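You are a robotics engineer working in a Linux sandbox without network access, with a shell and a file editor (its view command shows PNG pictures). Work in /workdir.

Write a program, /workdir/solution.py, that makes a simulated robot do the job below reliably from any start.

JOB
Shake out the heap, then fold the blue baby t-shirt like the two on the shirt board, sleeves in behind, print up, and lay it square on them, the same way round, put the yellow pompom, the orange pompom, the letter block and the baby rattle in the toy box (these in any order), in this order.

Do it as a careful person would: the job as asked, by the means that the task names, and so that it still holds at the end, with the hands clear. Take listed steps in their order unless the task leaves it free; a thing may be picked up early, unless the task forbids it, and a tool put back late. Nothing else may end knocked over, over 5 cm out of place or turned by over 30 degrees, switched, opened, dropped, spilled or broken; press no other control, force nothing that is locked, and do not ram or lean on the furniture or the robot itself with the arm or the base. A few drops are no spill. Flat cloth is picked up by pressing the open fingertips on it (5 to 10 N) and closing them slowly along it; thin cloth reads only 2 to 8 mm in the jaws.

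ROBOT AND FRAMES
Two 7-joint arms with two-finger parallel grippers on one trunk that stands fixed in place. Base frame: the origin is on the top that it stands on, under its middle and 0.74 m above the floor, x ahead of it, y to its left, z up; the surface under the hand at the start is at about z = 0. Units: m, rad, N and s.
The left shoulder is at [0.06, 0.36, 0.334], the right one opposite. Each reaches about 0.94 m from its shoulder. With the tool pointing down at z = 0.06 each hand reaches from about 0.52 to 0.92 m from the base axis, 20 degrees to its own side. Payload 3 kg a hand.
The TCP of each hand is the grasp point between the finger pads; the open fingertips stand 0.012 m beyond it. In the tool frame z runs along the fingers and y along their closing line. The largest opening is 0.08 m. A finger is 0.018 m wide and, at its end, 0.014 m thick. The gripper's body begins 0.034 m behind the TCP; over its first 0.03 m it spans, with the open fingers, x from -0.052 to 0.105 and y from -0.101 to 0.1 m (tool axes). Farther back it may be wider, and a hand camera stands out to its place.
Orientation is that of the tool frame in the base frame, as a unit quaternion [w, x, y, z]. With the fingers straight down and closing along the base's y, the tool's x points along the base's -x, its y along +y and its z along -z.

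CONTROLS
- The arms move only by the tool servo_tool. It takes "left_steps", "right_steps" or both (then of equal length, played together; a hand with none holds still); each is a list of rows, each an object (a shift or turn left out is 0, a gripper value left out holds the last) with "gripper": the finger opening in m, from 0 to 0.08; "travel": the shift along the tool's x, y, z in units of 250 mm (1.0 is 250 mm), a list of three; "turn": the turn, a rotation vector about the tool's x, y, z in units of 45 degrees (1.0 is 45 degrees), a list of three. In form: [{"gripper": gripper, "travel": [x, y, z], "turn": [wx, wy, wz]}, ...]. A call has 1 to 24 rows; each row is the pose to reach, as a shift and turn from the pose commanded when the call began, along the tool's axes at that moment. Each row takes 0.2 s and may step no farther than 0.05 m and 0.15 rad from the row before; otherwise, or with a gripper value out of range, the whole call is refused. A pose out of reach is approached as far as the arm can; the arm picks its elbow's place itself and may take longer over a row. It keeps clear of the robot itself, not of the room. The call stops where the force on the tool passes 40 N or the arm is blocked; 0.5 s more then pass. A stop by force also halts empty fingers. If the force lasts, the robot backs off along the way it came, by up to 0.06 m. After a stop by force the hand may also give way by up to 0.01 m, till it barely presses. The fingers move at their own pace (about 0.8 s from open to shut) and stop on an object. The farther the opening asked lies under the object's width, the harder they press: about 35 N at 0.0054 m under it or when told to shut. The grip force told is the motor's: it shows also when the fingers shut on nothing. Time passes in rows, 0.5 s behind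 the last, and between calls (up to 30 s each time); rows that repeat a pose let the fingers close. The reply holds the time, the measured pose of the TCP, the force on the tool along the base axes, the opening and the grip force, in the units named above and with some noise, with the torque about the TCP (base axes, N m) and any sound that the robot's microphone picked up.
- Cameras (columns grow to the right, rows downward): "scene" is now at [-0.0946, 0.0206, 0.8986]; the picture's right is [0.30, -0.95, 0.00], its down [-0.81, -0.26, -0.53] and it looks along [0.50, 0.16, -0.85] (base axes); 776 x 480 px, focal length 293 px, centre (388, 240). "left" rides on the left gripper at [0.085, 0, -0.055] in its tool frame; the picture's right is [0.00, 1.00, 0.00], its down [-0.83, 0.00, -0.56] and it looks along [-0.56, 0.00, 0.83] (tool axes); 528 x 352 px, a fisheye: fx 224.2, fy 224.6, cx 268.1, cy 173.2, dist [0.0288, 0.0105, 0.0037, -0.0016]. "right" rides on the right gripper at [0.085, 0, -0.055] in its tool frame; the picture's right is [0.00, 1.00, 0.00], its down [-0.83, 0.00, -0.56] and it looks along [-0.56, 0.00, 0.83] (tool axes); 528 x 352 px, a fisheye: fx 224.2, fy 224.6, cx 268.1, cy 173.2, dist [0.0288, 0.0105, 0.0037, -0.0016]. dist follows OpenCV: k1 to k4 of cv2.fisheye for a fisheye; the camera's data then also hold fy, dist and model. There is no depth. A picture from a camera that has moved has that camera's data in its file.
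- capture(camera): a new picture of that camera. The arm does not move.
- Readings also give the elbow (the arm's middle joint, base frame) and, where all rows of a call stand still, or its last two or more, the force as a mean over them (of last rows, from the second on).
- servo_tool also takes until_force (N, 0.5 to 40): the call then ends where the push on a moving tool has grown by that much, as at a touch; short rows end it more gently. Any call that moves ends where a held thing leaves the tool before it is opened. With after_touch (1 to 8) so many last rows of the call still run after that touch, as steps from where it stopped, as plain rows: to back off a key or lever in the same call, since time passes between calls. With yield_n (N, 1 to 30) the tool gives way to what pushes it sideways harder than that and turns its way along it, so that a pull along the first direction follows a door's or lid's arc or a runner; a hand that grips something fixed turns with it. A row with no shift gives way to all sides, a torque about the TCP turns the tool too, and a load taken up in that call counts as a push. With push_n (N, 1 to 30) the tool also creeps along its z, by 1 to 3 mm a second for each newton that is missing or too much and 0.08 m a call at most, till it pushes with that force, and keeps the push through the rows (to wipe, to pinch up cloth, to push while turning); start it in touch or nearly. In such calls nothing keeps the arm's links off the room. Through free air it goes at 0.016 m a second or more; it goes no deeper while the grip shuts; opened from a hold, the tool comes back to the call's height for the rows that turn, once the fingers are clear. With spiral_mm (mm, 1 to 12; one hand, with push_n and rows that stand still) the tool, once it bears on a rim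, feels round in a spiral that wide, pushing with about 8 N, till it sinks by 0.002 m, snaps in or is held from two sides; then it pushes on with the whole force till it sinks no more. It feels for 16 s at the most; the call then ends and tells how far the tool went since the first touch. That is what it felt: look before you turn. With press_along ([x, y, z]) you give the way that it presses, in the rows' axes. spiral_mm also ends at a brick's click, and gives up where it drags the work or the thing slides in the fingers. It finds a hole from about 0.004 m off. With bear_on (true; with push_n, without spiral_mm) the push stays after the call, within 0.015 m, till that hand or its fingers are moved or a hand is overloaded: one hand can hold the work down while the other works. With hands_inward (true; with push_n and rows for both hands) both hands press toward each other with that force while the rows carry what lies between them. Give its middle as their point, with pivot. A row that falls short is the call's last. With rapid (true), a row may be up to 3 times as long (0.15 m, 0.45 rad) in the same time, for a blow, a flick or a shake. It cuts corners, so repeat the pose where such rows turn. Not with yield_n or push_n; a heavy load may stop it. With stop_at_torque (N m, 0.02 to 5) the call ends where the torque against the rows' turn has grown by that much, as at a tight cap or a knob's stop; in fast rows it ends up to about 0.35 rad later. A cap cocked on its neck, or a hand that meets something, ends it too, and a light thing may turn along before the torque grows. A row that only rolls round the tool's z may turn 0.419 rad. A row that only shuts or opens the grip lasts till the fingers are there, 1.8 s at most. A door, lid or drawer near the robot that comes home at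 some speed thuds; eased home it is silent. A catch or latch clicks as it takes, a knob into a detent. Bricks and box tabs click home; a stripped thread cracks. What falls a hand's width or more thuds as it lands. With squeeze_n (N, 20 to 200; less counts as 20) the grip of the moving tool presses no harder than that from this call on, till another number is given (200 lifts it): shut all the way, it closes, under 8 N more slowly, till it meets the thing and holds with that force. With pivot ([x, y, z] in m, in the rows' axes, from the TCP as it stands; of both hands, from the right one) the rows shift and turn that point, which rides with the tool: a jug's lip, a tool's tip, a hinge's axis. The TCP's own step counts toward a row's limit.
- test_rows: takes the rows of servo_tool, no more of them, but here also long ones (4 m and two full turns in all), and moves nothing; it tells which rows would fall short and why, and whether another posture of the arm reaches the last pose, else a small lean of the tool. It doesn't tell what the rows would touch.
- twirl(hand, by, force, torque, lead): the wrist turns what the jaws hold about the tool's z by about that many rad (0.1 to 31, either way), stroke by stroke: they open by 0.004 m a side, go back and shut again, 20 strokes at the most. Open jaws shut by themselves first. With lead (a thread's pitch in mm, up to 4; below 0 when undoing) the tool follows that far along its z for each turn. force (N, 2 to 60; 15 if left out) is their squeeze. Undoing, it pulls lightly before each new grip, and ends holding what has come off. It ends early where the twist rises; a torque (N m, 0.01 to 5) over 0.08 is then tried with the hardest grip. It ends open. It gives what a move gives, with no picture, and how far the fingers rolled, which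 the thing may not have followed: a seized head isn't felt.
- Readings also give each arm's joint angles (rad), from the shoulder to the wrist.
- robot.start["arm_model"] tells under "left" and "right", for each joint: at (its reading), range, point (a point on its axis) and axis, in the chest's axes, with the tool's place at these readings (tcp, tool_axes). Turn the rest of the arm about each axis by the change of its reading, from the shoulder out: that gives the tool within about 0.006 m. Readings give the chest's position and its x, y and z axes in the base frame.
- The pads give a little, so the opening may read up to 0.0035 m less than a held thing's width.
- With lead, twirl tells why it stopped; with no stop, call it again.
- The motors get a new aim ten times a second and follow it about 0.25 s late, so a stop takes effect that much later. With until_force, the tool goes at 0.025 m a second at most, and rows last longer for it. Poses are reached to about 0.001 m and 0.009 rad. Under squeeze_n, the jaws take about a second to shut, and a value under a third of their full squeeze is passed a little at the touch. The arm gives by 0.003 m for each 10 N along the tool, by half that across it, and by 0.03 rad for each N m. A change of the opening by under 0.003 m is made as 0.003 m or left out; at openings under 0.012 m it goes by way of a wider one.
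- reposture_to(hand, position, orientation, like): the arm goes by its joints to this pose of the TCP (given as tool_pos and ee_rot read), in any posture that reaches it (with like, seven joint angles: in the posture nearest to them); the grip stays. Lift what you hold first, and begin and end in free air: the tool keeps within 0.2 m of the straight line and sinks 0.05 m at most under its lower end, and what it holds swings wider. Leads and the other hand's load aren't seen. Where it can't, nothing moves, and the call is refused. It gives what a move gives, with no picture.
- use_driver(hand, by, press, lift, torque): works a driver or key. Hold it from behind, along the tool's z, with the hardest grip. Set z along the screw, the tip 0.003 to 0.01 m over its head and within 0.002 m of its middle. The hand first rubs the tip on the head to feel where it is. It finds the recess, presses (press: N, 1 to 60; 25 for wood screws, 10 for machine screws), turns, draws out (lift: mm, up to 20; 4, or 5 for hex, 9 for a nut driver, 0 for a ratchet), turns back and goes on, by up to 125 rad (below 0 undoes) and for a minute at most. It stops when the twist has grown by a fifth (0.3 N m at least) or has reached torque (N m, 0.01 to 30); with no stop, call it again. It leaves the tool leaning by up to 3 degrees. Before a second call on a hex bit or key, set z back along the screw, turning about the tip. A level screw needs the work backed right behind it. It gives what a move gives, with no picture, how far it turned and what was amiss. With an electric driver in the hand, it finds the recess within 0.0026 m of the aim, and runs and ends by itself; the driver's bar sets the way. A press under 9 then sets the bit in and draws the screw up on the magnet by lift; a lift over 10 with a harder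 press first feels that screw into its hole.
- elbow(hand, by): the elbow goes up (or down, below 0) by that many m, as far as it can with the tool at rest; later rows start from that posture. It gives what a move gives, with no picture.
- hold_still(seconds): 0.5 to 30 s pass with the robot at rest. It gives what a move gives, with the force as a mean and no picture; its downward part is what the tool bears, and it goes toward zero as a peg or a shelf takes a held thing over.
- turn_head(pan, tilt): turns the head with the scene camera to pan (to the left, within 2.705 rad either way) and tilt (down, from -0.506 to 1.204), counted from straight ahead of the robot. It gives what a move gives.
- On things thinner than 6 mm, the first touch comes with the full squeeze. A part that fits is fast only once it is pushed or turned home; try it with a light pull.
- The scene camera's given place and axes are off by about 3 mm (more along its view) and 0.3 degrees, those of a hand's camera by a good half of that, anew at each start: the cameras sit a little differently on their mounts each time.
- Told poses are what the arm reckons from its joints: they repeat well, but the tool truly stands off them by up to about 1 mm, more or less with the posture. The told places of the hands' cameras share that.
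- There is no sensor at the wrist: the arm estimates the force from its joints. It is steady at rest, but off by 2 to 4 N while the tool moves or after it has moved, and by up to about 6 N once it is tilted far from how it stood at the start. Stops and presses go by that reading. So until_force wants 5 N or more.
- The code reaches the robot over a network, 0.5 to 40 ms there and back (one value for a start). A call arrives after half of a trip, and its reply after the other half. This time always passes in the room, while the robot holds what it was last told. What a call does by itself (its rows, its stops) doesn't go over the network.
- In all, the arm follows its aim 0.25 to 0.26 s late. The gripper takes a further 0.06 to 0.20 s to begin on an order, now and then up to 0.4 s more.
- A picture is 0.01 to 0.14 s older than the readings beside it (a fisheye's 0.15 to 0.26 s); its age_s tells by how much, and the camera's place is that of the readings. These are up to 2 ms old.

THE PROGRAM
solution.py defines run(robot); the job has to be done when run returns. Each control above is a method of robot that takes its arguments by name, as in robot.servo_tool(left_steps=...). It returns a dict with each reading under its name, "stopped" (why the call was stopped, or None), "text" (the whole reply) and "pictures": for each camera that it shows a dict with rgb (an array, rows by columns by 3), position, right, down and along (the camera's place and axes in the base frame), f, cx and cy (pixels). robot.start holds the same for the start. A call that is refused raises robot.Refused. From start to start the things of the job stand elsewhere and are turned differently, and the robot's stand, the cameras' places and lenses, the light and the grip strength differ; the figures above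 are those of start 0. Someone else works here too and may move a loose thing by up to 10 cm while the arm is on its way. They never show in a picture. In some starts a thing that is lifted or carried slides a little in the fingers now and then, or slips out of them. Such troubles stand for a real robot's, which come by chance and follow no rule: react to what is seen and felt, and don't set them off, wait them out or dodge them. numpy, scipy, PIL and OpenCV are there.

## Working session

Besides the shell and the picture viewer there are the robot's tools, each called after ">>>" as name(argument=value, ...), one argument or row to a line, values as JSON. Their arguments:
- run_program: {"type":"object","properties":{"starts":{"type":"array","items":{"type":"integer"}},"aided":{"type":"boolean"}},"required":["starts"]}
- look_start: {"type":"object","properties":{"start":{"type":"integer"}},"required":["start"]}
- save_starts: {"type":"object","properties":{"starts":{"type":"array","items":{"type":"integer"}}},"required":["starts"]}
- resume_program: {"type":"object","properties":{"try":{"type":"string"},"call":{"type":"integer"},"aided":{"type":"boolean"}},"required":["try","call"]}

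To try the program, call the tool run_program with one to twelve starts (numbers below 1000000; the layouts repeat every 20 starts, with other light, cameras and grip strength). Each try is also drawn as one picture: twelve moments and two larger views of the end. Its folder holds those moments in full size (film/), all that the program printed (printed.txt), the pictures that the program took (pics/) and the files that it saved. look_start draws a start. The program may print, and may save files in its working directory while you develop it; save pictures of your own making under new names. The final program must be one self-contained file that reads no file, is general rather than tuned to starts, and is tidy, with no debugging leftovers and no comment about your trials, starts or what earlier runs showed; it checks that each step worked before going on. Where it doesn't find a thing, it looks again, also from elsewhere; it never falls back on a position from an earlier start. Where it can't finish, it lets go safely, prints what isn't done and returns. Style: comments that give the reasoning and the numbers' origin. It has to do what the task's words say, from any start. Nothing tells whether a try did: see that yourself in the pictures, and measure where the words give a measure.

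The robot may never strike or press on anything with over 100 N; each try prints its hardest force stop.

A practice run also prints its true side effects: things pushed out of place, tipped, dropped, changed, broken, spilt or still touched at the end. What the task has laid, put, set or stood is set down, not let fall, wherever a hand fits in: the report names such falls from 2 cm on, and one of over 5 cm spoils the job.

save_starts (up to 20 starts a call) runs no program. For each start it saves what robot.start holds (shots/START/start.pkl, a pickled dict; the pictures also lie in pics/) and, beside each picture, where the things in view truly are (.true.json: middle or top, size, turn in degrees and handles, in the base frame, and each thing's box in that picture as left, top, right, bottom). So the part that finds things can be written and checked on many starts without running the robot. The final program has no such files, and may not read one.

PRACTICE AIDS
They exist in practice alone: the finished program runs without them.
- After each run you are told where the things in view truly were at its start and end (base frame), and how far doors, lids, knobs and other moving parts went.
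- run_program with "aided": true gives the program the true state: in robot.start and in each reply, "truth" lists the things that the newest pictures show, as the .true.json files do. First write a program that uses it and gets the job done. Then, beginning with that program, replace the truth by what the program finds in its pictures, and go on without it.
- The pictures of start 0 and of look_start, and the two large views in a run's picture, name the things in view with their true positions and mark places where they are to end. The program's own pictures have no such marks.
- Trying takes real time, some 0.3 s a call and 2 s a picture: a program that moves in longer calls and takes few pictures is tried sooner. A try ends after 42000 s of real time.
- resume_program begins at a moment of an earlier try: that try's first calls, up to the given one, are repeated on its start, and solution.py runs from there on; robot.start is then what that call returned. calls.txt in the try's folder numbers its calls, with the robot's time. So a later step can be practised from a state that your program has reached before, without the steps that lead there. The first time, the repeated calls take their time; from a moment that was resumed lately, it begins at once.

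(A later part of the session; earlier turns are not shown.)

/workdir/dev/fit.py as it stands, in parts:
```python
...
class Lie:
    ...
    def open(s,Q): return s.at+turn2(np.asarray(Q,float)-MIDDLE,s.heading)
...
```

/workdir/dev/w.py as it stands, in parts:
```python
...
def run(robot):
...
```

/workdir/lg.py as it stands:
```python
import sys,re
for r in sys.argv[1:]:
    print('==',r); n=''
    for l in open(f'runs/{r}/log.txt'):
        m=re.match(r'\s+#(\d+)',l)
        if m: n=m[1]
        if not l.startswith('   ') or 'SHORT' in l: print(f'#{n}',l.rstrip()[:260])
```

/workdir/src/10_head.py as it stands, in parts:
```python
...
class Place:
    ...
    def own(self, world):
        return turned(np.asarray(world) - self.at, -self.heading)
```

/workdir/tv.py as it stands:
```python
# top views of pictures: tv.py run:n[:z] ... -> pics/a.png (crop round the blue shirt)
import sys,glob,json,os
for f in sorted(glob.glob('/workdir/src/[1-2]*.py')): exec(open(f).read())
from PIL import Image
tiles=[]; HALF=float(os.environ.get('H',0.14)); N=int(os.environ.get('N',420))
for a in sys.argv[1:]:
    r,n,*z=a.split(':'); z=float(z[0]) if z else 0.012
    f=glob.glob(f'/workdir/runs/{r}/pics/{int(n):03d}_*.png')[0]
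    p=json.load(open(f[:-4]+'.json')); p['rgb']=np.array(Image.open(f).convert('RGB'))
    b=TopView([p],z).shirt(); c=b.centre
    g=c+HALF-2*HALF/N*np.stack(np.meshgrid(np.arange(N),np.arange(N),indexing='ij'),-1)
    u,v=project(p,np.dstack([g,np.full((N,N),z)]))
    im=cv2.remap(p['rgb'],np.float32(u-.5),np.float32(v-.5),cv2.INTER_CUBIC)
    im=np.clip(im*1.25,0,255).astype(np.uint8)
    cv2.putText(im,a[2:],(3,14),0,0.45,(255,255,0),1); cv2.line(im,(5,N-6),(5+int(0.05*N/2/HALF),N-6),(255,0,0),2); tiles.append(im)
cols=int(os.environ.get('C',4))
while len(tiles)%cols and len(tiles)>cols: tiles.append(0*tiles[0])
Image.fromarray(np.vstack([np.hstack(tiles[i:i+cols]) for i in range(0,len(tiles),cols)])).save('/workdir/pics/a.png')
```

>>> run_program(
  starts=[1,4,6,9,10,14],
  aided=true,
)

```text
start 1: the program ran to its end; ended at 959 s after 661 calls; force stops 0; side effects: none; picture: runs/043_start1/film.png
truly, at the start (base frame, m): blue baby t-shirt middle [0.462, -0.074, 0.03], its own corners (two of the hem, then the upper outer ends) [[0.477, -0.103, 0.001], [0.414, -0.128, 0.002], [0.385, -0.109, 0.001], [0.524, -0.021, 0.001]], the middle of its top edge [0.426, -0.087, 0.034], 22% lying open; pompom middle [0.246, 0.216, 0.028], turned -87.0 degrees; toy box top [0.474, 0.176, 0.01], turned -87.0 degrees; pompom middle [0.251, 0.121, 0.028], turned -87.0 degrees; letter block middle [0.336, 0.232, 0.024], turned -79.0 degrees; baby rattle middle [0.341, 0.128, 0.021], turned -93.0 degrees; toy box middle [0.474, 0.176, 0.031], turned -87.0 degrees; sewing tub middle [0.679, 0.18, 0.035], turned -90.0 degrees; light switch rocker middle [0.785, 0.4, 0.453], turned to 7.0 degrees (shut -7.0, open 7.0); toy board middle [0.384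, 0.172, 0.003], turned -87.0 degrees
truly, at the end (base frame, m): blue baby t-shirt middle [0.465, -0.234, 0.007], its own corners (two of the hem, then the upper outer ends) [[0.553, -0.036, 0.007], [0.668, -0.252, 0.009], [0.471, -0.339, 0.013], [0.344, -0.142, 0.001]], the middle of its top edge [0.334, -0.319, 0.002], 86% lying open; pompom middle [0.511, 0.205, 0.032], turned -174.0 degrees; toy box top [0.474, 0.177, 0.01], turned -87.0 degrees; pompom middle [0.425, 0.196, 0.032], turned -172.0 degrees; letter block middle [0.465, 0.232, 0.028], turned -86.0 degrees; baby rattle middle [0.477, 0.135, 0.025], turned -178.0 degrees; folded baby t-shirt middle [0.463, -0.463, 0.036], turned -91.0 degrees; folded baby t-shirt middle [0.468, -0.464, 0.016], turned -92.0 degrees; shirt board middle [0.467, -0.46, 0.003], turned -92.0 degrees; toy box middle [0.474, 0.177, 0.031], turned -87.0 degrees; toy board middle [0.384, 0.172, 0.003], turned -87.0 degrees; light switch rocker middle [0.785, 0.4, 0.453], turned to 7.0 degrees (shut -7.0, open 7.0); sewing tub middle [0.679, 0.18, 0.035], turned -90.0 degrees
truly, parts that move: light switch rocker turns from -7 (shut) to 7 (open) degrees: 7 at the start, 7 to 7 on the way, 7 at the end
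Not done with the shirt: the shirt could not be laid out flat.

start 4: the program ran to its end; ended at 561 s after 357 calls; force stops 0; side effects: none; picture: runs/043_start4/film.png
truly, at the start (base frame, m): blue baby t-shirt middle [0.446, -0.086, 0.03], its own corners (two of the hem, then the upper outer ends) [[0.431, -0.057, 0.001], [0.494, -0.032, 0.002], [0.523, -0.051, 0.001], [0.384, -0.138, 0.002]], the middle of its top edge [0.482, -0.073, 0.034], 22% lying open; pompom middle [0.228, 0.243, 0.028], turned -15.0 degrees; toy box top [0.469, 0.186, 0.01], turned -87.0 degrees; pompom middle [0.258, 0.12, 0.028], turned 9.0 degrees; letter block middle [0.331, 0.242, 0.024], turned -79.0 degrees; baby rattle middle [0.336, 0.138, 0.021], turned -93.0 degrees; light switch rocker middle [0.786, 0.4, 0.453], turned to 7.0 degrees (shut -7.0, open 7.0); sewing tub middle [0.679, 0.18, 0.035], turned -90.0 degrees; toy box middle [0.469, 0.186, 0.031], turned -87.0 degrees; toy board middle [0.379, 0.182, 0.003], turned -87.0 degrees
truly, at the end (base frame, m): blue baby t-shirt middle [0.462, -0.407, 0.059], its own corners (two of the hem, then the upper outer ends) [[0.526, -0.356, 0.054], [0.527, -0.485, 0.048], [0.515, -0.445, 0.062], [0.433, -0.353, 0.062]], the middle of its top edge [0.554, -0.406, 0.048], 33% lying open; pompom middle [0.505, 0.211, 0.032], turned -103.0 degrees; toy box top [0.469, 0.187, 0.01], turned -87.0 degrees; pompom middle [0.425, 0.204, 0.032], turned -71.0 degrees; letter block middle [0.459, 0.241, 0.028], turned 2.0 degrees; baby rattle middle [0.473, 0.143, 0.025], turned -178.0 degrees; folded baby t-shirt middle [0.472, -0.407, 0.036], turned -89.0 degrees; folded baby t-shirt middle [0.478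, -0.406, 0.016], turned -90.0 degrees; shirt board middle [0.475, -0.404, 0.003], turned -90.0 degrees; toy box middle [0.469, 0.187, 0.031], turned -87.0 degrees; toy board middle [0.379, 0.182, 0.003], turned -87.0 degrees; light switch rocker middle [0.786, 0.4, 0.453], turned to 7.0 degrees (shut -7.0, open 7.0); sewing tub middle [0.679, 0.18, 0.035], turned -90.0 degrees
truly, parts that move: light switch rocker turns from -7 (shut) to 7 (open) degrees: 7 at the start, 7 to 7 on the way, 7 at the end
Not done with the shirt: the shirt does not lie neatly folded on the pile.

start 6: the program ran to its end; ended at 806 s after 514 calls; force stops 0; side effects: none; picture: runs/043_start6/film.png
truly, at the start (base frame, m): blue baby t-shirt middle [0.462, -0.074, 0.03], its own corners (two of the hem, then the upper outer ends) [[0.477, -0.103, 0.001], [0.414, -0.128, 0.002], [0.385, -0.109, 0.001], [0.524, -0.021, 0.001]], the middle of its top edge [0.426, -0.087, 0.034], 22% lying open; pompom middle [0.254, 0.205, 0.028], turned -90.0 degrees; toy box top [0.479, 0.155, 0.01], turned -90.0 degrees; pompom middle [0.254, 0.11, 0.028], turned -90.0 degrees; letter block middle [0.332, 0.198, 0.024], turned 14.0 degrees; baby rattle middle [0.344, 0.113, 0.021], turned -96.0 degrees; toy box middle [0.479, 0.155, 0.031], turned -90.0 degrees; light switch rocker middle [0.785, 0.4, 0.453], turned to 7.0 degrees (shut -7.0, open 7.0); sewing tub middle [0.679, 0.18, 0.035], turned -90.0 degrees; toy board middle [0.389, 0.155, 0.003], turned -90.0 degrees
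truly, at the end (base frame, m): blue baby t-shirt middle [0.421, -0.535, 0.06], its own corners (two of the hem, then the upper outer ends) [[0.461, -0.455, 0.057], [0.498, -0.576, 0.057], [0.417, -0.613, 0.061], [0.375, -0.492, 0.065]], the middle of its top edge [0.521, -0.505, 0.048], 32% lying open; pompom middle [0.524, 0.179, 0.032], turned 171.0 degrees; toy box top [0.479, 0.155, 0.01], turned -90.0 degrees; pompom middle [0.435, 0.175, 0.032], turned 180.0 degrees; letter block middle [0.474, 0.209, 0.028], turned 90.0 degrees; baby rattle middle [0.484, 0.112, 0.025], turned 180.0 degrees; folded baby t-shirt middle [0.437, -0.536, 0.036], turned -78.0 degrees; folded baby t-shirt middle [0.443, -0.529, 0.016], turned -79.0 degrees; shirt board middle [0.44, -0.533, 0.003], turned -78.0 degrees; toy board middle [0.389, 0.155, 0.003], turned -90.0 degrees; toy box middle [0.479, 0.155, 0.031], turned -90.0 degrees; light switch rocker middle [0.785, 0.4, 0.453], turned to 7.0 degrees (shut -7.0, open 7.0); sewing tub middle [0.679, 0.18, 0.035], turned -90.0 degrees
truly, parts that move: light switch rocker turns from -7 (shut) to 7 (open) degrees: 7 at the start, 7 to 7 on the way, 7 at the end

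start 9: the program ran to its end; ended at 493 s after 310 calls; force stops 0; side effects: none; picture: runs/043_start9/film.png
truly, at the start (base frame, m): blue baby t-shirt middle [0.446, -0.085, 0.03], its own corners (two of the hem, then the upper outer ends) [[0.431, -0.057, 0.001], [0.494, -0.032, 0.002], [0.523, -0.051, 0.001], [0.384, -0.138, 0.002]], the middle of its top edge [0.482, -0.073, 0.034], 22% lying open; pompom middle [0.254, 0.205, 0.028], turned -90.0 degrees; toy box top [0.479, 0.155, 0.01], turned -90.0 degrees; pompom middle [0.268, 0.119, 0.028], turned -70.0 degrees; letter block middle [0.334, 0.231, 0.024], turned 39.0 degrees; baby rattle middle [0.344, 0.113, 0.021], turned -96.0 degrees; light switch rocker middle [0.785, 0.4, 0.453], turned to 7.0 degrees (shut -7.0, open 7.0); toy box middle [0.479, 0.155, 0.031], turned -90.0 degrees; toy board middle [0.389, 0.155, 0.003], turned -90.0 degrees; sewing tub middle [0.679, 0.18, 0.035], turned -90.0 degrees
truly, at the end (base frame, m): blue baby t-shirt middle [0.434, -0.557, 0.059], its own corners (two of the hem, then the upper outer ends) [[0.461, -0.494, 0.058], [0.506, -0.559, 0.062], [0.483, -0.554, 0.054], [0.411, -0.543, 0.051]], the middle of its top edge [0.504, -0.5, 0.048], 31% lying open; pompom middle [0.52, 0.172, 0.032], turned 180.0 degrees; toy box top [0.479, 0.156, 0.01], turned -90.0 degrees; pompom middle [0.438, 0.172, 0.032], turned -162.0 degrees; letter block middle [0.471, 0.209, 0.028], turned 0.0 degrees; baby rattle middle [0.483, 0.109, 0.025], turned 180.0 degrees; folded baby t-shirt middle [0.45, -0.566, 0.036], turned -60.0 degrees; folded baby t-shirt middle [0.453, -0.561, 0.016], turned -61.0 degrees; shirt board middle [0.452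, -0.561, 0.003], turned -60.0 degrees; toy board middle [0.389, 0.155, 0.003], turned -90.0 degrees; toy box middle [0.479, 0.156, 0.031], turned -90.0 degrees; light switch rocker middle [0.785, 0.4, 0.453], turned to 7.0 degrees (shut -7.0, open 7.0); sewing tub middle [0.679, 0.18, 0.035], turned -90.0 degrees
truly, parts that move: light switch rocker turns from -7 (shut) to 7 (open) degrees: 7 at the start, 7 to 7 on the way, 7 at the end

start 10: the program ran to its end; ended at 920 s after 596 calls; force stops 0; side effects: none; picture: runs/043_start10/film.png
truly, at the start (base frame, m): blue baby t-shirt middle [0.462, 0.026, 0.03], its own corners (two of the hem, then the upper outer ends) [[0.477, -0.003, 0.001], [0.414, -0.028, 0.002], [0.385, -0.009, 0.001], [0.524, 0.079, 0.001]], the middle of its top edge [0.426, 0.013, 0.034], 22% lying open; pompom middle [0.254, 0.305, 0.028], turned -90.0 degrees; toy box top [0.479, 0.255, 0.01], turned -90.0 degrees; pompom middle [0.237, 0.218, 0.028], turned -13.0 degrees; letter block middle [0.338, 0.334, 0.024], turned 91.0 degrees; baby rattle middle [0.341, 0.201, 0.021], turned 79.0 degrees; toy box middle [0.479, 0.255, 0.031], turned -90.0 degrees; sewing tub middle [0.679, 0.28, 0.035], turned -90.0 degrees; toy board middle [0.389, 0.255, 0.003], turned -90.0 degrees; light switch rocker middle [0.785, 0.5, 0.453], turned to 7.0 degrees (shut -7.0, open 7.0)
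truly, at the end (base frame, m): blue baby t-shirt middle [0.368, -0.342, 0.06], its own corners (two of the hem, then the upper outer ends) [[0.367, -0.345, 0.048], [0.331, -0.395, 0.053], [0.441, -0.412, 0.047], [0.395, -0.369, 0.047]], the middle of its top edge [0.485, -0.358, 0.057], 33% lying open; pompom middle [0.523, 0.292, 0.032], turned -13.0 degrees; toy box top [0.479, 0.256, 0.01], turned -90.0 degrees; pompom middle [0.435, 0.285, 0.032], turned -105.0 degrees; letter block middle [0.473, 0.315, 0.028], turned 90.0 degrees; baby rattle middle [0.481, 0.217, 0.025], turned 0.0 degrees; folded baby t-shirt middle [0.383, -0.367, 0.036], turned -116.0 degrees; toy board middle [0.389, 0.255, 0.003], turned -90.0 degrees; toy box middle [0.479, 0.256, 0.031], turned -90.0 degrees; folded baby t-shirt middle [0.387, -0.372, 0.016], turned -117.0 degrees; shirt board middle [0.387, -0.366, 0.003], turned -116.0 degrees; sewing tub middle [0.679, 0.28, 0.035], turned -90.0 degrees
truly, parts that move: light switch rocker turns from -7 (shut) to 7 (open) degrees: 7 at the start, 7 to 7 on the way, 7 at the end
Not done with the shirt: the shirt does not lie neatly folded on the pile.

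start 14: the program ran to its end; ended at 439 s after 273 calls; force stops 0; side effects: none; picture: runs/043_start14/film.png
truly, at the start (base frame, m): blue baby t-shirt middle [0.442, -0.083, 0.034], its own corners (two of the hem, then the upper outer ends) [[0.403, -0.036, 0.002], [0.418, -0.065, 0.002], [0.391, -0.162, 0.006], [0.533, -0.045, 0.001]], the middle of its top edge [0.485, -0.163, 0.007], 23% lying open; pompom middle [0.232, 0.24, 0.028], turned -26.0 degrees; toy box top [0.467, 0.199, 0.01], turned -91.0 degrees; pompom middle [0.256, 0.139, 0.028], turned -27.0 degrees; letter block middle [0.333, 0.264, 0.024], turned -83.0 degrees; baby rattle middle [0.331, 0.16, 0.021], turned -97.0 degrees; sewing tub middle [0.675, 0.163, 0.035], turned -90.0 degrees; toy box middle [0.467, 0.199, 0.031], turned -91.0 degrees; light switch rocker middle [0.785, 0.4, 0.453], turned to 7.0 degrees (shut -7.0, open 7.0); toy board middle [0.377, 0.201, 0.003], turned -91.0 degrees
truly, at the end (base frame, m): blue baby t-shirt middle [0.385, -0.497, 0.058], its own corners (two of the hem, then the upper outer ends) [[0.451, -0.496, 0.052], [0.39, -0.613, 0.045], [0.438, -0.469, 0.065], [0.43, -0.526, 0.047]], the middle of its top edge [0.48, -0.514, 0.048], 33% lying open; pompom middle [0.498, 0.226, 0.032], turned -114.0 degrees; toy box top [0.467, 0.2, 0.01], turned -91.0 degrees; pompom middle [0.419, 0.229, 0.032], turned -116.0 degrees; letter block middle [0.459, 0.255, 0.028], turned -91.0 degrees; baby rattle middle [0.466, 0.16, 0.025], turned 180.0 degrees; folded baby t-shirt middle [0.396, -0.517, 0.036], turned -105.0 degrees; folded baby t-shirt middle [0.401, -0.525, 0.016], turned -106.0 degrees; shirt board middle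 [0.401, -0.515, 0.003], turned -105.0 degrees; toy box middle [0.467, 0.2, 0.031], turned -91.0 degrees; toy board middle [0.377, 0.201, 0.003], turned -91.0 degrees; light switch rocker middle [0.785, 0.4, 0.453], turned to 7.0 degrees (shut -7.0, open 7.0)
truly, parts that move: light switch rocker turns from -7 (shut) to 7 (open) degrees: 7 at the start, 7 to 7 on the way, 7 at the end
```

```bash
cd /workdir; for s in 1 4 6 9 10 14; do python3 lg.py 043_start$s | grep -vE 'SHORT|^#[0-9]+ (push|board|fold leans|slid|slide to|bring costs|dock)' | cut -c1-150; done
```

```text
== 043_start1
#22 open_out: area 0.0213 shown 0.16 flat False up False holds [] at [ 0.566 -0.133] 112.0
#59 stretch to [ 0.4   -0.222] 330.0 way -174.0 cost 0.05
#69 open_out: area 0.0408 shown 0.19 flat False up False holds [0, 2, 3] at [ 0.304 -0.282] 156.0
#69 lay_out 0 to [ 0.48  -0.222] 210.0 cost 0.034 best 0.034 crossing [45. 30.]
#88 open_out: area 0.081 shown 0.46 flat False up True holds [0, 2, 3] at [ 0.461 -0.225] 138.0
#93 lay_out 3 to [ 0.5   -0.213] 130.0 cost 0.054 best 0.054 crossing [27. 20.]
#110 open_out: area 0.0923 shown 0.79 flat True up True holds [0, 1, 2, 3] at [ 0.492 -0.202] 126.0
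#118 lay_out 1 to [ 0.5   -0.233] 30.0 cost 0.028 best 0.028 crossing [-54.  30.]
#140 open_out: area 0.0882 shown 0.66 flat False up False holds [1, 2, 3] at [ 0.485 -0.241] 35.0
#142 close: flat False area 0.0872 [ 0.484 -0.241] 35.7 costs [0.0, 0.005, 0.0, 0.008]
#150 lay_out 2 to [ 0.5   -0.213] 130.0 cost 0.055 best 0.055 crossing [-35.  20.]
#166 open_out: area 0.081 shown 0.44 flat False up True holds [0, 1, 2, 3] at [ 0.502 -0.215] 133.0
#166 lay_out 1 to [ 0.5   -0.233] 30.0 cost 0.019 best 0.019 crossing [-47.  30.]
#184 open_out: area 0.0866 shown 0.55 flat True up False holds [0, 1, 3] at [ 0.491 -0.236] 34.0
#186 close: flat True area 0.0861 [ 0.492 -0.236] 33.9 costs [0.0, 0.003, 0.0, 0.004]
#188 side 1 edges [0.124 0.126 0.125 0.121 0.157 0.166 0.164 0.145]
#204 side 1 edges [0.12  0.119 0.108 0.094 0.084 0.08  0.075 0.071]
#216 side 1 edges [0.067 0.071 0.076 0.079 0.08  0.078 0.075 0.07 ]
#216 side -1 edges [0.123 0.124 0.121 0.118 0.156 0.185 0.182 0.144]
#228 side -1 edges [0.126 0.124 0.12  0.105 0.097 0.09  0.085 0.081]
#240 side -1 edges [0.063 0.07  0.077 0.082 0.086 0.086 0.084 0.082]
#240 strip [ 0.489 -0.24 ] 31.8 sides [0.331 0.158] fill 0.93
#240 upper [0.16]
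#257 bundle [ 0.387 -0.307] 209.3 sides [0.181 0.173] fill 0.91 duck [-0.012  0.004] 746 grips [ 0.074 -0.074]
#263 bundle [ 0.43  -0.216] 287.3 sides [0.18  0.175] fill 0.92 duck [-0.011  0.004] 722 grips [ 0.075 -0.075]
#269 bundle [ 0.451 -0.137] 355.9 sides [0.182 0.175] fill 0.91 duck [-0.011  0.007] 721 grips [ 0.074 -0.075]
#354 SETBACK the shirt board is out of reach
#373 bundle [ 0.451 -0.137] 356.0 sides [0.183 0.175] fill 0.91 duck [-0.012  0.007] 725 grips [ 0.075 -0.076]
#375 hop to [ 0.471 -0.415] 21.0 leans [0.24, 0.24, 0.24, 0.24] costs [0.011 0.011]
#379 SETBACK the edge of the shirt is no longer where it was seen
#387 bundle [ 0.451 -0.135] -1.8 sides [0.181 0.174] fill 0.92 duck [-0.011  0.005] 723 grips [ 0.075 -0.075]
#391 bundle [ 0.451 -0.137] -4.1 sides [0.183 0.175] fill 0.91 duck [-0.012  0.007] 718 grips [ 0.074 -0.075]
#393 hop to [ 0.471 -0.415] 21.0 leans [0.24, 0.24, 0.24, 0.24] costs [0.011 0.011]
#397 SETBACK the edge of the shirt is no longer where it was seen
#406 bundle [ 0.451 -0.136] -1.8 sides [0.181 0.176] fill 0.92 duck [-0.011  0.005] 720 grips [ 0.076 -0.076]
#410 bundle [ 0.451 -0.136] 357.0 sides [0.181 0.175] fill 0.92 duck [-0.011  0.006] 724 grips [ 0.074 -0.075]
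#412 hop to [ 0.471 -0.415] 21.0 leans [0.24, 0.24, 0.24, 0.24] costs [0.011 0.011]
#416 SETBACK the edge of the shirt is no longer where it was seen
#424 bundle [ 0.451 -0.137] 355.8 sides [0.183 0.175] fill 0.9 duck [-0.011  0.007] 724 grips [ 0.074 -0.075]
#428 bundle [ 0.451 -0.135] 358.4 sides [0.181 0.174] fill 0.92 duck [-0.011  0.005] 721 grips [ 0.075 -0.075]
#430 hop to [ 0.471 -0.416] 21.0 leans [0.24, 0.24, 0.24, 0.24] costs [0.011 0.011]
#434 SETBACK the edge of the shirt is no longer where it was seen
#442 bundle [ 0.451 -0.137] 356.5 sides [0.182 0.174] fill 0.91 duck [-0.011  0.006] 720 grips [ 0.074 -0.075]
#446 bundle [ 0.45  -0.136] 357.2 sides [0.181 0.175] fill 0.92 duck [-0.011  0.006] 719 grips [ 0.075 -0.075]
#448 hop to [ 0.469 -0.415] 21.0 leans [0.24, 0.24, 0.24, 0.24] costs [0.011 0.011]
#452 SETBACK the edge of the shirt is no longer where it was seen
#460 bundle [ 0.451 -0.135] -1.6 sides [0.18  0.174] fill 0.92 duck [-0.011  0.005] 718 grips [ 0.075 -0.075]
#460 SETBACK the folded shirt does not come to lie square on the pile
#483 open_out: area 0.0275 shown 0.23 flat False up False holds [] at [ 0.532 -0.185] 357.0
#520 stretch to [ 0.54  -0.222] 230.0 way 14.0 cost 0.051
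#529 open_out: area 0.0537 shown 0.49 flat False up False holds [1, 3] at [ 0.605 -0.239] 249.0
#529 lay_out 1 to [ 0.42  -0.212] 210.0 cost 0.043 best 0.043 crossing [69. 30.]
#548 open_out: area 0.0754 shown 0.4 flat False up False holds [0, 1, 2] at [ 0.417 -0.204] 214.0
#548 lay_out 0 to [ 0.48  -0.222] 210.0 cost 0.033 best 0.033 crossing [21. 30.]
#564 PRINT Not done with the shirt: the shirt could not be laid out flat.
#661 END
== 043_start4
#28 open_out: area 0.0214 shown 0.14 flat False up False holds [] at [ 0.357 -0.104] 170.0
#65 stretch to [ 0.4   -0.213] 330.0 way -174.0 cost 0.05
#75 open_out: area 0.0595 shown 0.53 flat False up True holds [1, 3] at [ 0.384 -0.242] 49.0
#84 lay_out 1 to [ 0.42  -0.203] 210.0 cost 0.023 best 0.023 crossing [49. 30.]
#100 open_out: area 0.0873 shown 0.62 flat True up False holds [0, 1, 3] at [ 0.44  -0.215] 214.0
#102 close: flat False area 0.0862 [ 0.429 -0.217] 213.9 costs [0.003, 0.0, 0.0, 0.0]
#104 lay_out 0 to [ 0.48  -0.223] 210.0 cost 0.043 best 0.043 crossing [34. 30.]
#123 open_out: area 0.0879 shown 0.74 flat True up False holds [0, 1] at [ 0.474 -0.229] 208.0
#125 close: flat True area 0.0864 [ 0.461 -0.23 ] 208.3 costs [0.003, 0.0, 0.0, 0.0]
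#127 side 1 edges [0.128 0.128 0.127 0.128 0.144 0.172 0.166 0.154]
#143 side 1 edges [0.092 0.088 0.085 0.08  0.077 0.076 0.076 0.072]
#155 side 1 edges [0.073 0.079 0.08  0.08  0.08  0.078 0.077 0.072]
#155 side -1 edges [0.118 0.119 0.123 0.127 0.156 0.163 0.158 0.148]
#167 side -1 edges [0.064 0.065 0.065 0.066 0.067 0.067 0.071 0.077]
#167 strip [ 0.465 -0.233] 207.8 sides [0.33  0.147] fill 0.96
#167 upper [0.143]
#177 SETBACK the cloth is not in the jaws
#182 strip [ 0.476 -0.229] 207.8 sides [0.323 0.146] fill 0.98
#182 upper [0.146]
#199 bundle [ 0.574 -0.177] 29.4 sides [0.176 0.156] fill 0.96 duck [-0.03 -0.  ] 700 grips [ 0.062 -0.064]
#205 bundle [ 0.5   -0.104] 30.3 sides [0.176 0.155] fill 0.96 duck [-0.029  0.   ] 715 grips [ 0.061 -0.064]
#221 bundle [ 0.501 -0.104] 30.5 sides [0.176 0.155] fill 0.96 duck [-0.029  0.   ] 713 grips [ 0.062 -0.064]
#224 hop to [ 0.416 -0.399] 10.0 leans [0.32, 0.0, 0.24, 0.32] costs [0.023 0.013]
#240 bundle [ 0.41  -0.411] 10.1 sides [0.176 0.191] fill 0.89 duck [-0.029  0.009] 615 grips [ 0.075 -0.052]
#242 over [ 0.004  0.024 -0.006  0.004] turn 0.2
#242 SETBACK the shirt is not folded neatly
#258 SETBACK the hands did not get where they were sent: None
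#262 PRINT Not done with the shirt: the shirt does not lie neatly folded on the pile.
#357 END
== 043_start6
#28 open_out: area 0.0213 shown 0.16 flat False up False holds [] at [ 0.577 -0.112] 322.0
#65 stretch to [ 0.4   -0.233] 330.0 way -174.0 cost 0.05
#75 open_out: area 0.0632 shown 0.56 flat False up False holds [1, 2] at [ 0.373 -0.252] 316.0
#75 lay_out 1 to [ 0.5   -0.253] 30.0 cost 0.03 best 0.03 crossing [-44.  30.]
#93 open_out: area 0.0859 shown 0.61 flat False up False holds [0, 1, 3] at [ 0.477 -0.248] 33.0
#95 close: flat False area 0.0856 [ 0.48  -0.242] 32.6 costs [0.0, 0.005, 0.0, 0.003]
#105 lay_out 0 to [ 0.44  -0.193] 30.0 cost 0.033 best 0.033 crossing [33. 30.]
#121 open_out: area 0.0864 shown 0.63 flat True up False holds [0, 1, 2] at [ 0.448 -0.189] 28.0
#123 close: flat True area 0.0861 [ 0.45  -0.188] 27.8 costs [0.021, 0.003, 0.0, 0.0]
#125 side 1 edges [0.13  0.13  0.128 0.128 0.149 0.164 0.164 0.153]
#141 side 1 edges [0.101 0.098 0.072 0.071 0.07  0.07  0.07  0.068]
#153 side 1 edges [0.066 0.071 0.073 0.073 0.073 0.073 0.07  0.068]
#153 side -1 edges [0.116 0.119 0.121 0.126 0.141 0.151 0.155 0.152]
#165 side -1 edges [0.111 0.105 0.081 0.073 0.071 0.069 0.067 0.072]
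#177 side -1 edges [0.076 0.077 0.078 0.077 0.074 0.07  0.066 0.069]
#177 strip [ 0.45  -0.188] 30.5 sides [0.327 0.145] fill 0.96
#177 upper [0.14]
#187 SETBACK the cloth is not in the jaws
#192 strip [ 0.436 -0.194] 31.2 sides [0.319 0.148] fill 0.97
#192 upper [0.142]
#203 SETBACK the cloth is not in the jaws
#212 strip [ 0.351 -0.243] 32.3 sides [0.161 0.166] fill 0.85
#212 SETBACK the shirt does not lie in a straight strip
#223 open_out: area 0.0234 shown 0.23 flat False up False holds [] at [ 0.387 -0.143] 41.0
#260 stretch to [ 0.56  -0.283] 210.0 way -6.0 cost 0.051
#269 open_out: area 0.0599 shown 0.49 flat False up False holds [1, 2] at [ 0.587 -0.298] 128.0
#269 lay_out 1 to [ 0.44  -0.233] 210.0 cost 0.022 best 0.022 crossing [-52.  30.]
#289 open_out: area 0.0864 shown 0.59 flat False up False holds [0, 1, 2, 3] at [ 0.426 -0.24 ] 216.0
#291 close: flat False area 0.0859 [ 0.429 -0.242] 216.5 costs [0.0, 0.0, 0.0, 0.0]
#303 lay_out 0 to [ 0.48  -0.253] 200.0 cost 0.032 best 0.032 crossing [36. 20.]
#320 open_out: area 0.0867 shown 0.72 flat True up False holds [0, 1] at [ 0.481 -0.271] 204.0
#322 close: flat True area 0.0854 [ 0.482 -0.272] 204.6 costs [0.003, 0.0, 0.0, 0.0]
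#324 side 1 edges [0.129 0.129 0.127 0.126 0.148 0.151 0.151 0.144]
#340 side 1 edges [0.125 0.121 0.107 0.085 0.071 0.068 0.065 0.07 ]
#352 side 1 edges [0.073 0.076 0.076 0.076 0.072 0.069 0.066 0.069]
#352 side -1 edges [0.122 0.123 0.127 0.13  0.144 0.158 0.162 0.157]
#364 side -1 edges [0.077 0.076 0.075 0.07  0.074 0.075 0.074 0.082]
#364 strip [ 0.483 -0.269] 203.6 sides [0.325 0.149] fill 0.96
#364 upper [0.142]
#381 bundle [ 0.588 -0.22 ] 27.0 sides [0.177 0.174] fill 0.93 duck [-0.029 -0.002] 454 grips [ 0.069 -0.067]
#387 bundle [ 0.485 -0.107] 30.2 sides [0.176 0.176] fill 0.93 duck [-0.029 -0.   ] 408 grips [ 0.068 -0.068]
#403 bundle [ 0.485 -0.106] 30.2 sides [0.177 0.176] fill 0.92 duck [-0.029 -0.   ] 414 grips [ 0.068 -0.068]
#405 hop to [ 0.412 -0.425] -0.0 leans [0.24, 0.24, 0.32, 0.24] costs [0.012 0.013]
#421 bundle [ 0.406 -0.424] 357.1 sides [0.183 0.172] fill 0.92 duck [-0.027 -0.001] 423 grips [ 0.064 -0.069]
#423 over [ 0.008  0.004 -0.004  0.005] turn -2.5
#514 END
== 043_start9
#28 open_out: area 0.021 shown 0.12 flat False up False holds [] at [ 0.35  -0.104] 218.0
#65 stretch to [ 0.56  -0.305] 220.0 way 4.0 cost 0.051
#74 open_out: area 0.0653 shown 0.57 flat False up False holds [1, 2] at [ 0.568 -0.327] 147.0
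#79 lay_out 1 to [ 0.44  -0.235] 210.0 cost 0.017 best 0.017 crossing [-33.  30.]
#95 open_out: area 0.0887 shown 0.71 flat True up False holds [0, 1, 3] at [ 0.44 -0.25] 208.0
#97 close: flat False area 0.0879 [ 0.443 -0.252] 208.3 costs [0.003, 0.0, 0.0, 0.0]
#99 lay_out 0 to [ 0.48  -0.255] 200.0 cost 0.032 best 0.032 crossing [28. 20.]
#119 open_out: area 0.0869 shown 0.7 flat True up False holds [0, 1] at [ 0.457 -0.265] 199.0
#121 close: flat True area 0.0866 [ 0.459 -0.264] 199.0 costs [0.024, 0.0, 0.0, 0.0]
#123 side 1 edges [0.129 0.13  0.127 0.127 0.149 0.16  0.152 0.147]
#139 side 1 edges [0.081 0.081 0.078 0.077 0.077 0.077 0.077 0.077]
#139 side -1 edges [0.125 0.126 0.127 0.128 0.149 0.154 0.157 0.154]
#151 side -1 edges [0.115 0.116 0.085 0.071 0.072 0.072 0.071 0.076]
#163 side -1 edges [0.069 0.076 0.077 0.076 0.074 0.073 0.072 0.074]
#163 strip [ 0.462 -0.265] 199.5 sides [0.33  0.151] fill 0.98
#163 upper [0.148]
#180 bundle [ 0.576 -0.224] 24.0 sides [0.176 0.162] fill 0.94 duck [-0.028  0.009] 720 grips [ 0.068 -0.06 ]
#186 bundle [ 0.482 -0.128] 19.3 sides [0.177 0.162] fill 0.94 duck [-0.027  0.01 ] 716 grips [ 0.068 -0.06 ]
#196 bundle [ 0.482 -0.128] 19.2 sides [0.177 0.162] fill 0.94 duck [-0.027  0.01 ] 722 grips [ 0.068 -0.059]
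#198 hop to [ 0.432 -0.438] 6.0 leans [0.24, 0.32, 0.32, 0.24] costs [0.013 0.017]
#214 bundle [ 0.424 -0.43 ] 10.3 sides [0.178 0.167] fill 0.94 duck [-0.028  0.011] 689 grips [ 0.063 -0.057]
#216 over [ 0.005 -0.008  0.     0.011] turn 5.1
#310 END
== 043_start10
#28 open_out: area 0.0213 shown 0.16 flat False up False holds [] at [ 0.565 -0.033] 113.0
#65 stretch to [ 0.4   -0.114] 330.0 way -174.0 cost 0.05
#75 open_out: area 0.0632 shown 0.51 flat False up True holds [0, 3] at [ 0.386 -0.13 ] 186.0
#75 lay_out 0 to [ 0.44  -0.124] 30.0 cost 0.032 best 0.032 crossing [ 6. 30.]
#94 open_out: area 0.0892 shown 0.66 flat True up False holds [0, 1, 2, 3] at [ 0.436 -0.116] 32.0
#96 close: flat True area 0.0886 [ 0.441 -0.113] 32.7 costs [0.001, 0.0, 0.0, 0.0]
#98 side 1 edges [0.127 0.127 0.126 0.124 0.121 0.175 0.191 0.141]
#114 side 1 edges [0.079 0.079 0.078 0.078 0.077 0.075 0.077 0.078]
#114 side -1 edges [0.131 0.124 0.127 0.128 0.157 0.191 0.186 0.14 ]
#126 side -1 edges [0.077 0.077 0.076 0.079 0.081 0.081 0.085 0.085]
#126 strip [ 0.44  -0.113] 31.4 sides [0.336 0.159] fill 0.98
#126 upper [0.159]
#144 bundle [ 0.34  -0.174] 214.9 sides [0.177 0.169] fill 0.95 duck [-0.034  0.011] 710 grips [ 0.068 -0.066]
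#146 SETBACK the hand did not get down onto the shirt
#155 bundle [ 0.341 -0.175] 214.6 sides [0.176 0.169] fill 0.95 duck [-0.033  0.011] 711 grips [ 0.068 -0.066]
#161 bundle [ 0.402 -0.14 ] 293.3 sides [0.176 0.169] fill 0.96 duck [-0.031  0.009] 685 grips [ 0.068 -0.068]
#167 bundle [ 0.443 -0.114] 348.6 sides [0.176 0.168] fill 0.96 duck [-0.03   0.009] 682 grips [ 0.067 -0.068]
#195 bundle [ 0.443 -0.114] 348.5 sides [0.176 0.168] fill 0.97 duck [-0.031  0.008] 685 grips [ 0.067 -0.068]
#197 hop to [ 0.442 -0.386] 7.0 leans [0.24, 0.24, 0.24, 0.24] costs [0.012 0.012]
#213 bundle [ 0.445 -0.399] 10.4 sides [0.183 0.196] fill 0.9 duck [-0.028  0.024] 638 grips [ 0.079 -0.058]
#215 over [0.002 0.027 0.005 0.006] turn 3.8
#215 SETBACK the shirt is not folded neatly
#249 open_out: area 0.0242 shown 0.22 flat False up False holds [0, 1] at [ 0.414 -0.127] 91.0
#286 stretch to [ 0.38  -0.104] 340.0 way -164.0 cost 0.051
#295 open_out: area 0.07 shown 0.55 flat False up False holds [0, 2, 3] at [ 0.387 -0.12 ] 197.0
#295 lay_out 0 to [ 0.48  -0.134] 210.0 cost 0.031 best 0.031 crossing [17. 30.]
#315 open_out: area 0.0883 shown 0.73 flat True up False holds [0, 1] at [ 0.464 -0.145] 210.0
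#317 close: flat True area 0.0885 [ 0.468 -0.144] 209.8 costs [0.003, 0.0, 0.0, 0.0]
#319 side 1 edges [0.129 0.129 0.131 0.132 0.139 0.159 0.161 0.155]
#335 side 1 edges [0.068 0.069 0.07  0.072 0.072 0.071 0.071 0.072]
#335 side -1 edges [0.129 0.129 0.128 0.128 0.13  0.152 0.161 0.153]
#347 side -1 edges [0.072 0.072 0.071 0.069 0.067 0.064 0.065 0.066]
#347 strip [ 0.471 -0.144] 211.6 sides [0.339 0.137] fill 0.99
#347 upper [0.136]
#357 SETBACK the cloth is not in the jaws
#362 strip [ 0.477 -0.14 ] 211.1 sides [0.329 0.141] fill 0.98
#362 upper [0.138]
#380 bundle [ 0.583 -0.077] 30.2 sides [0.189 0.145] fill 0.95 duck [-0.026  0.006] 725 grips [ 0.057 -0.057]
#386 bundle [ 0.531 -0.074] 30.5 sides [0.188 0.146] fill 0.96 duck [-0.025  0.007] 738 grips [ 0.057 -0.057]
#396 bundle [ 0.531 -0.075] 30.1 sides [0.187 0.146] fill 0.96 duck [-0.024  0.007] 741 grips [ 0.057 -0.057]
#398 hop to [ 0.434 -0.367] 12.0 leans [0.32, 0.0, 0.32, 0.32] costs [0.026 0.014]
#414 bundle [ 0.424 -0.378] 20.6 sides [0.196 0.173] fill 0.86 duck [-0.018  0.016] 697 grips [ 0.069 -0.039]
#416 over [ 0.021  0.003 -0.005  0.006] turn 8.0
#419 hop to [ 0.435 -0.368] 13.0 leans [0.32, 0.32, 0.32, 0.32] costs [0.037 0.015]
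#435 bundle [ 0.425 -0.36 ] 9.8 sides [0.199 0.171] fill 0.89 duck [-0.018  0.023] 686 grips [ 0.063 -0.057]
#437 over [0.018 0.001 0.004 0.01 ] turn -2.5
#439 hop to [ 0.433 -0.365] 12.0 leans [0.24, 0.32, 0.24, 0.32] costs [0.047 0.014]
#455 bundle [ 0.426 -0.359] 276.6 sides [0.167 0.205] fill 0.87 duck [-0.025 -0.019] 585 grips [ 0.079 -0.09 ]
#457 over [ 0.022 -0.     0.002  0.006] turn -95.1
#471 SETBACK the arms cannot carry the folded shirt over
#479 bundle [ 0.426 -0.358] 276.3 sides [0.166 0.206] fill 0.87 duck [-0.026 -0.02 ] 590 grips [ 0.08  -0.091]
#481 over [ 0.022 -0.001  0.004  0.006] turn -95.4
#495 SETBACK the arms cannot carry the folded shirt over
#503 bundle [ 0.426 -0.359] 276.5 sides [0.167 0.206] fill 0.87 duck [-0.026 -0.02 ] 593 grips [ 0.079 -0.09 ]
#503 SETBACK the folded shirt does not come to lie square on the pile
#506 PRINT Not done with the shirt: the shirt does not lie neatly folded on the pile.
#596 END
== 043_start14
#28 open_out: area 0.0206 shown 0.14 flat False up False holds [] at [ 0.364 -0.023] 177.0
#65 stretch to [ 0.4   -0.201] 330.0 way -174.0 cost 0.05
#75 open_out: area 0.0664 shown 0.57 flat False up True holds [1, 2] at [ 0.395 -0.198] 324.0
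#75 lay_out 1 to [ 0.42  -0.201] 210.0 cost 0.016 best 0.016 crossing [-36.  30.]
#93 open_out: area 0.0914 shown 0.8 flat False up False holds [0, 1, 2, 3] at [ 0.419 -0.184] 206.0
#95 close: flat True area 0.0911 [ 0.422 -0.188] 207.0 costs [0.003, 0.0, 0.0, 0.0]
#97 side 1 edges [0.123 0.124 0.126 0.129 0.174 0.205 0.207 0.163]
#113 side 1 edges [0.079 0.077 0.077 0.076 0.076 0.078 0.078 0.077]
#113 side -1 edges [0.127 0.129 0.128 0.127 0.165 0.184 0.193 0.158]
#125 side -1 edges [0.078 0.076 0.071 0.068 0.068 0.066 0.067 0.066]
#125 strip [ 0.428 -0.189] 208.1 sides [0.334 0.149] fill 0.97
#125 upper [0.142]
#142 bundle [ 0.539 -0.141] 28.1 sides [0.176 0.176] fill 0.91 duck [-0.028  0.017] 598 grips [ 0.072 -0.064]
#148 bundle [ 0.492 -0.102] 29.8 sides [0.176 0.176] fill 0.91 duck [-0.026  0.017] 606 grips [ 0.073 -0.064]
#164 bundle [ 0.492 -0.102] 29.8 sides [0.176 0.177] fill 0.91 duck [-0.026  0.017] 613 grips [ 0.073 -0.064]
#166 hop to [ 0.427 -0.414] -1.0 leans [0.24, 0.24, 0.32, 0.24] costs [0.012 0.013]
#182 bundle [ 0.417 -0.414] 358.9 sides [0.184 0.184] fill 0.86 duck [-0.025  0.019] 680 grips [ 0.068 -0.063]
#184 over [ 0.011  0.013 -0.006  0.009] turn 0.9
#273 END
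```

```bash
cd /workdir; cat > dev/stages.py <<'E'
# stages.py pattern run... : top views of the last picture before each matching note (K=indices to keep)
import sys,re,subprocess,os,glob
args=[]
for r in sys.argv[2:]:
    r,*keep=r.split('/'); own=[]
    files=sorted(f for f in glob.glob(f'runs/{r}/pics/*.png') if '/000_' not in f); pics=0; last=None; z=0.008
    for l in open(f'runs/{r}/log.txt'):
        if re.match(r'\s+#\d+ pic',l): pics+=1
        m=re.search(r'"centre":\[[^,]*,[^,]*,([^\]]*)',l)
        if m: z=0.054 if float(m[1])>0.045 else 0.008
        if re.match(sys.argv[1],l) and last!=pics: own.append(f'{r}:{os.path.basename(files[pics-1])[:3]}:{z}'); last=pics
    args+=[own[int(k)] for k in keep[0].split(',')] if keep else own
subprocess.run(['python3','tv.py',*args])
E
H=0.19 N=270 C=6 python3 dev/stages.py 'strip|bundle' 043_start4 043_start10/0,4,5,6,7,10,11,12,13 043_start14/0,3,4 043_start9/0,3,4 043_start6/0,1,2,3,6,7 043_start1/0,1,3
```

```text
(no output)
```

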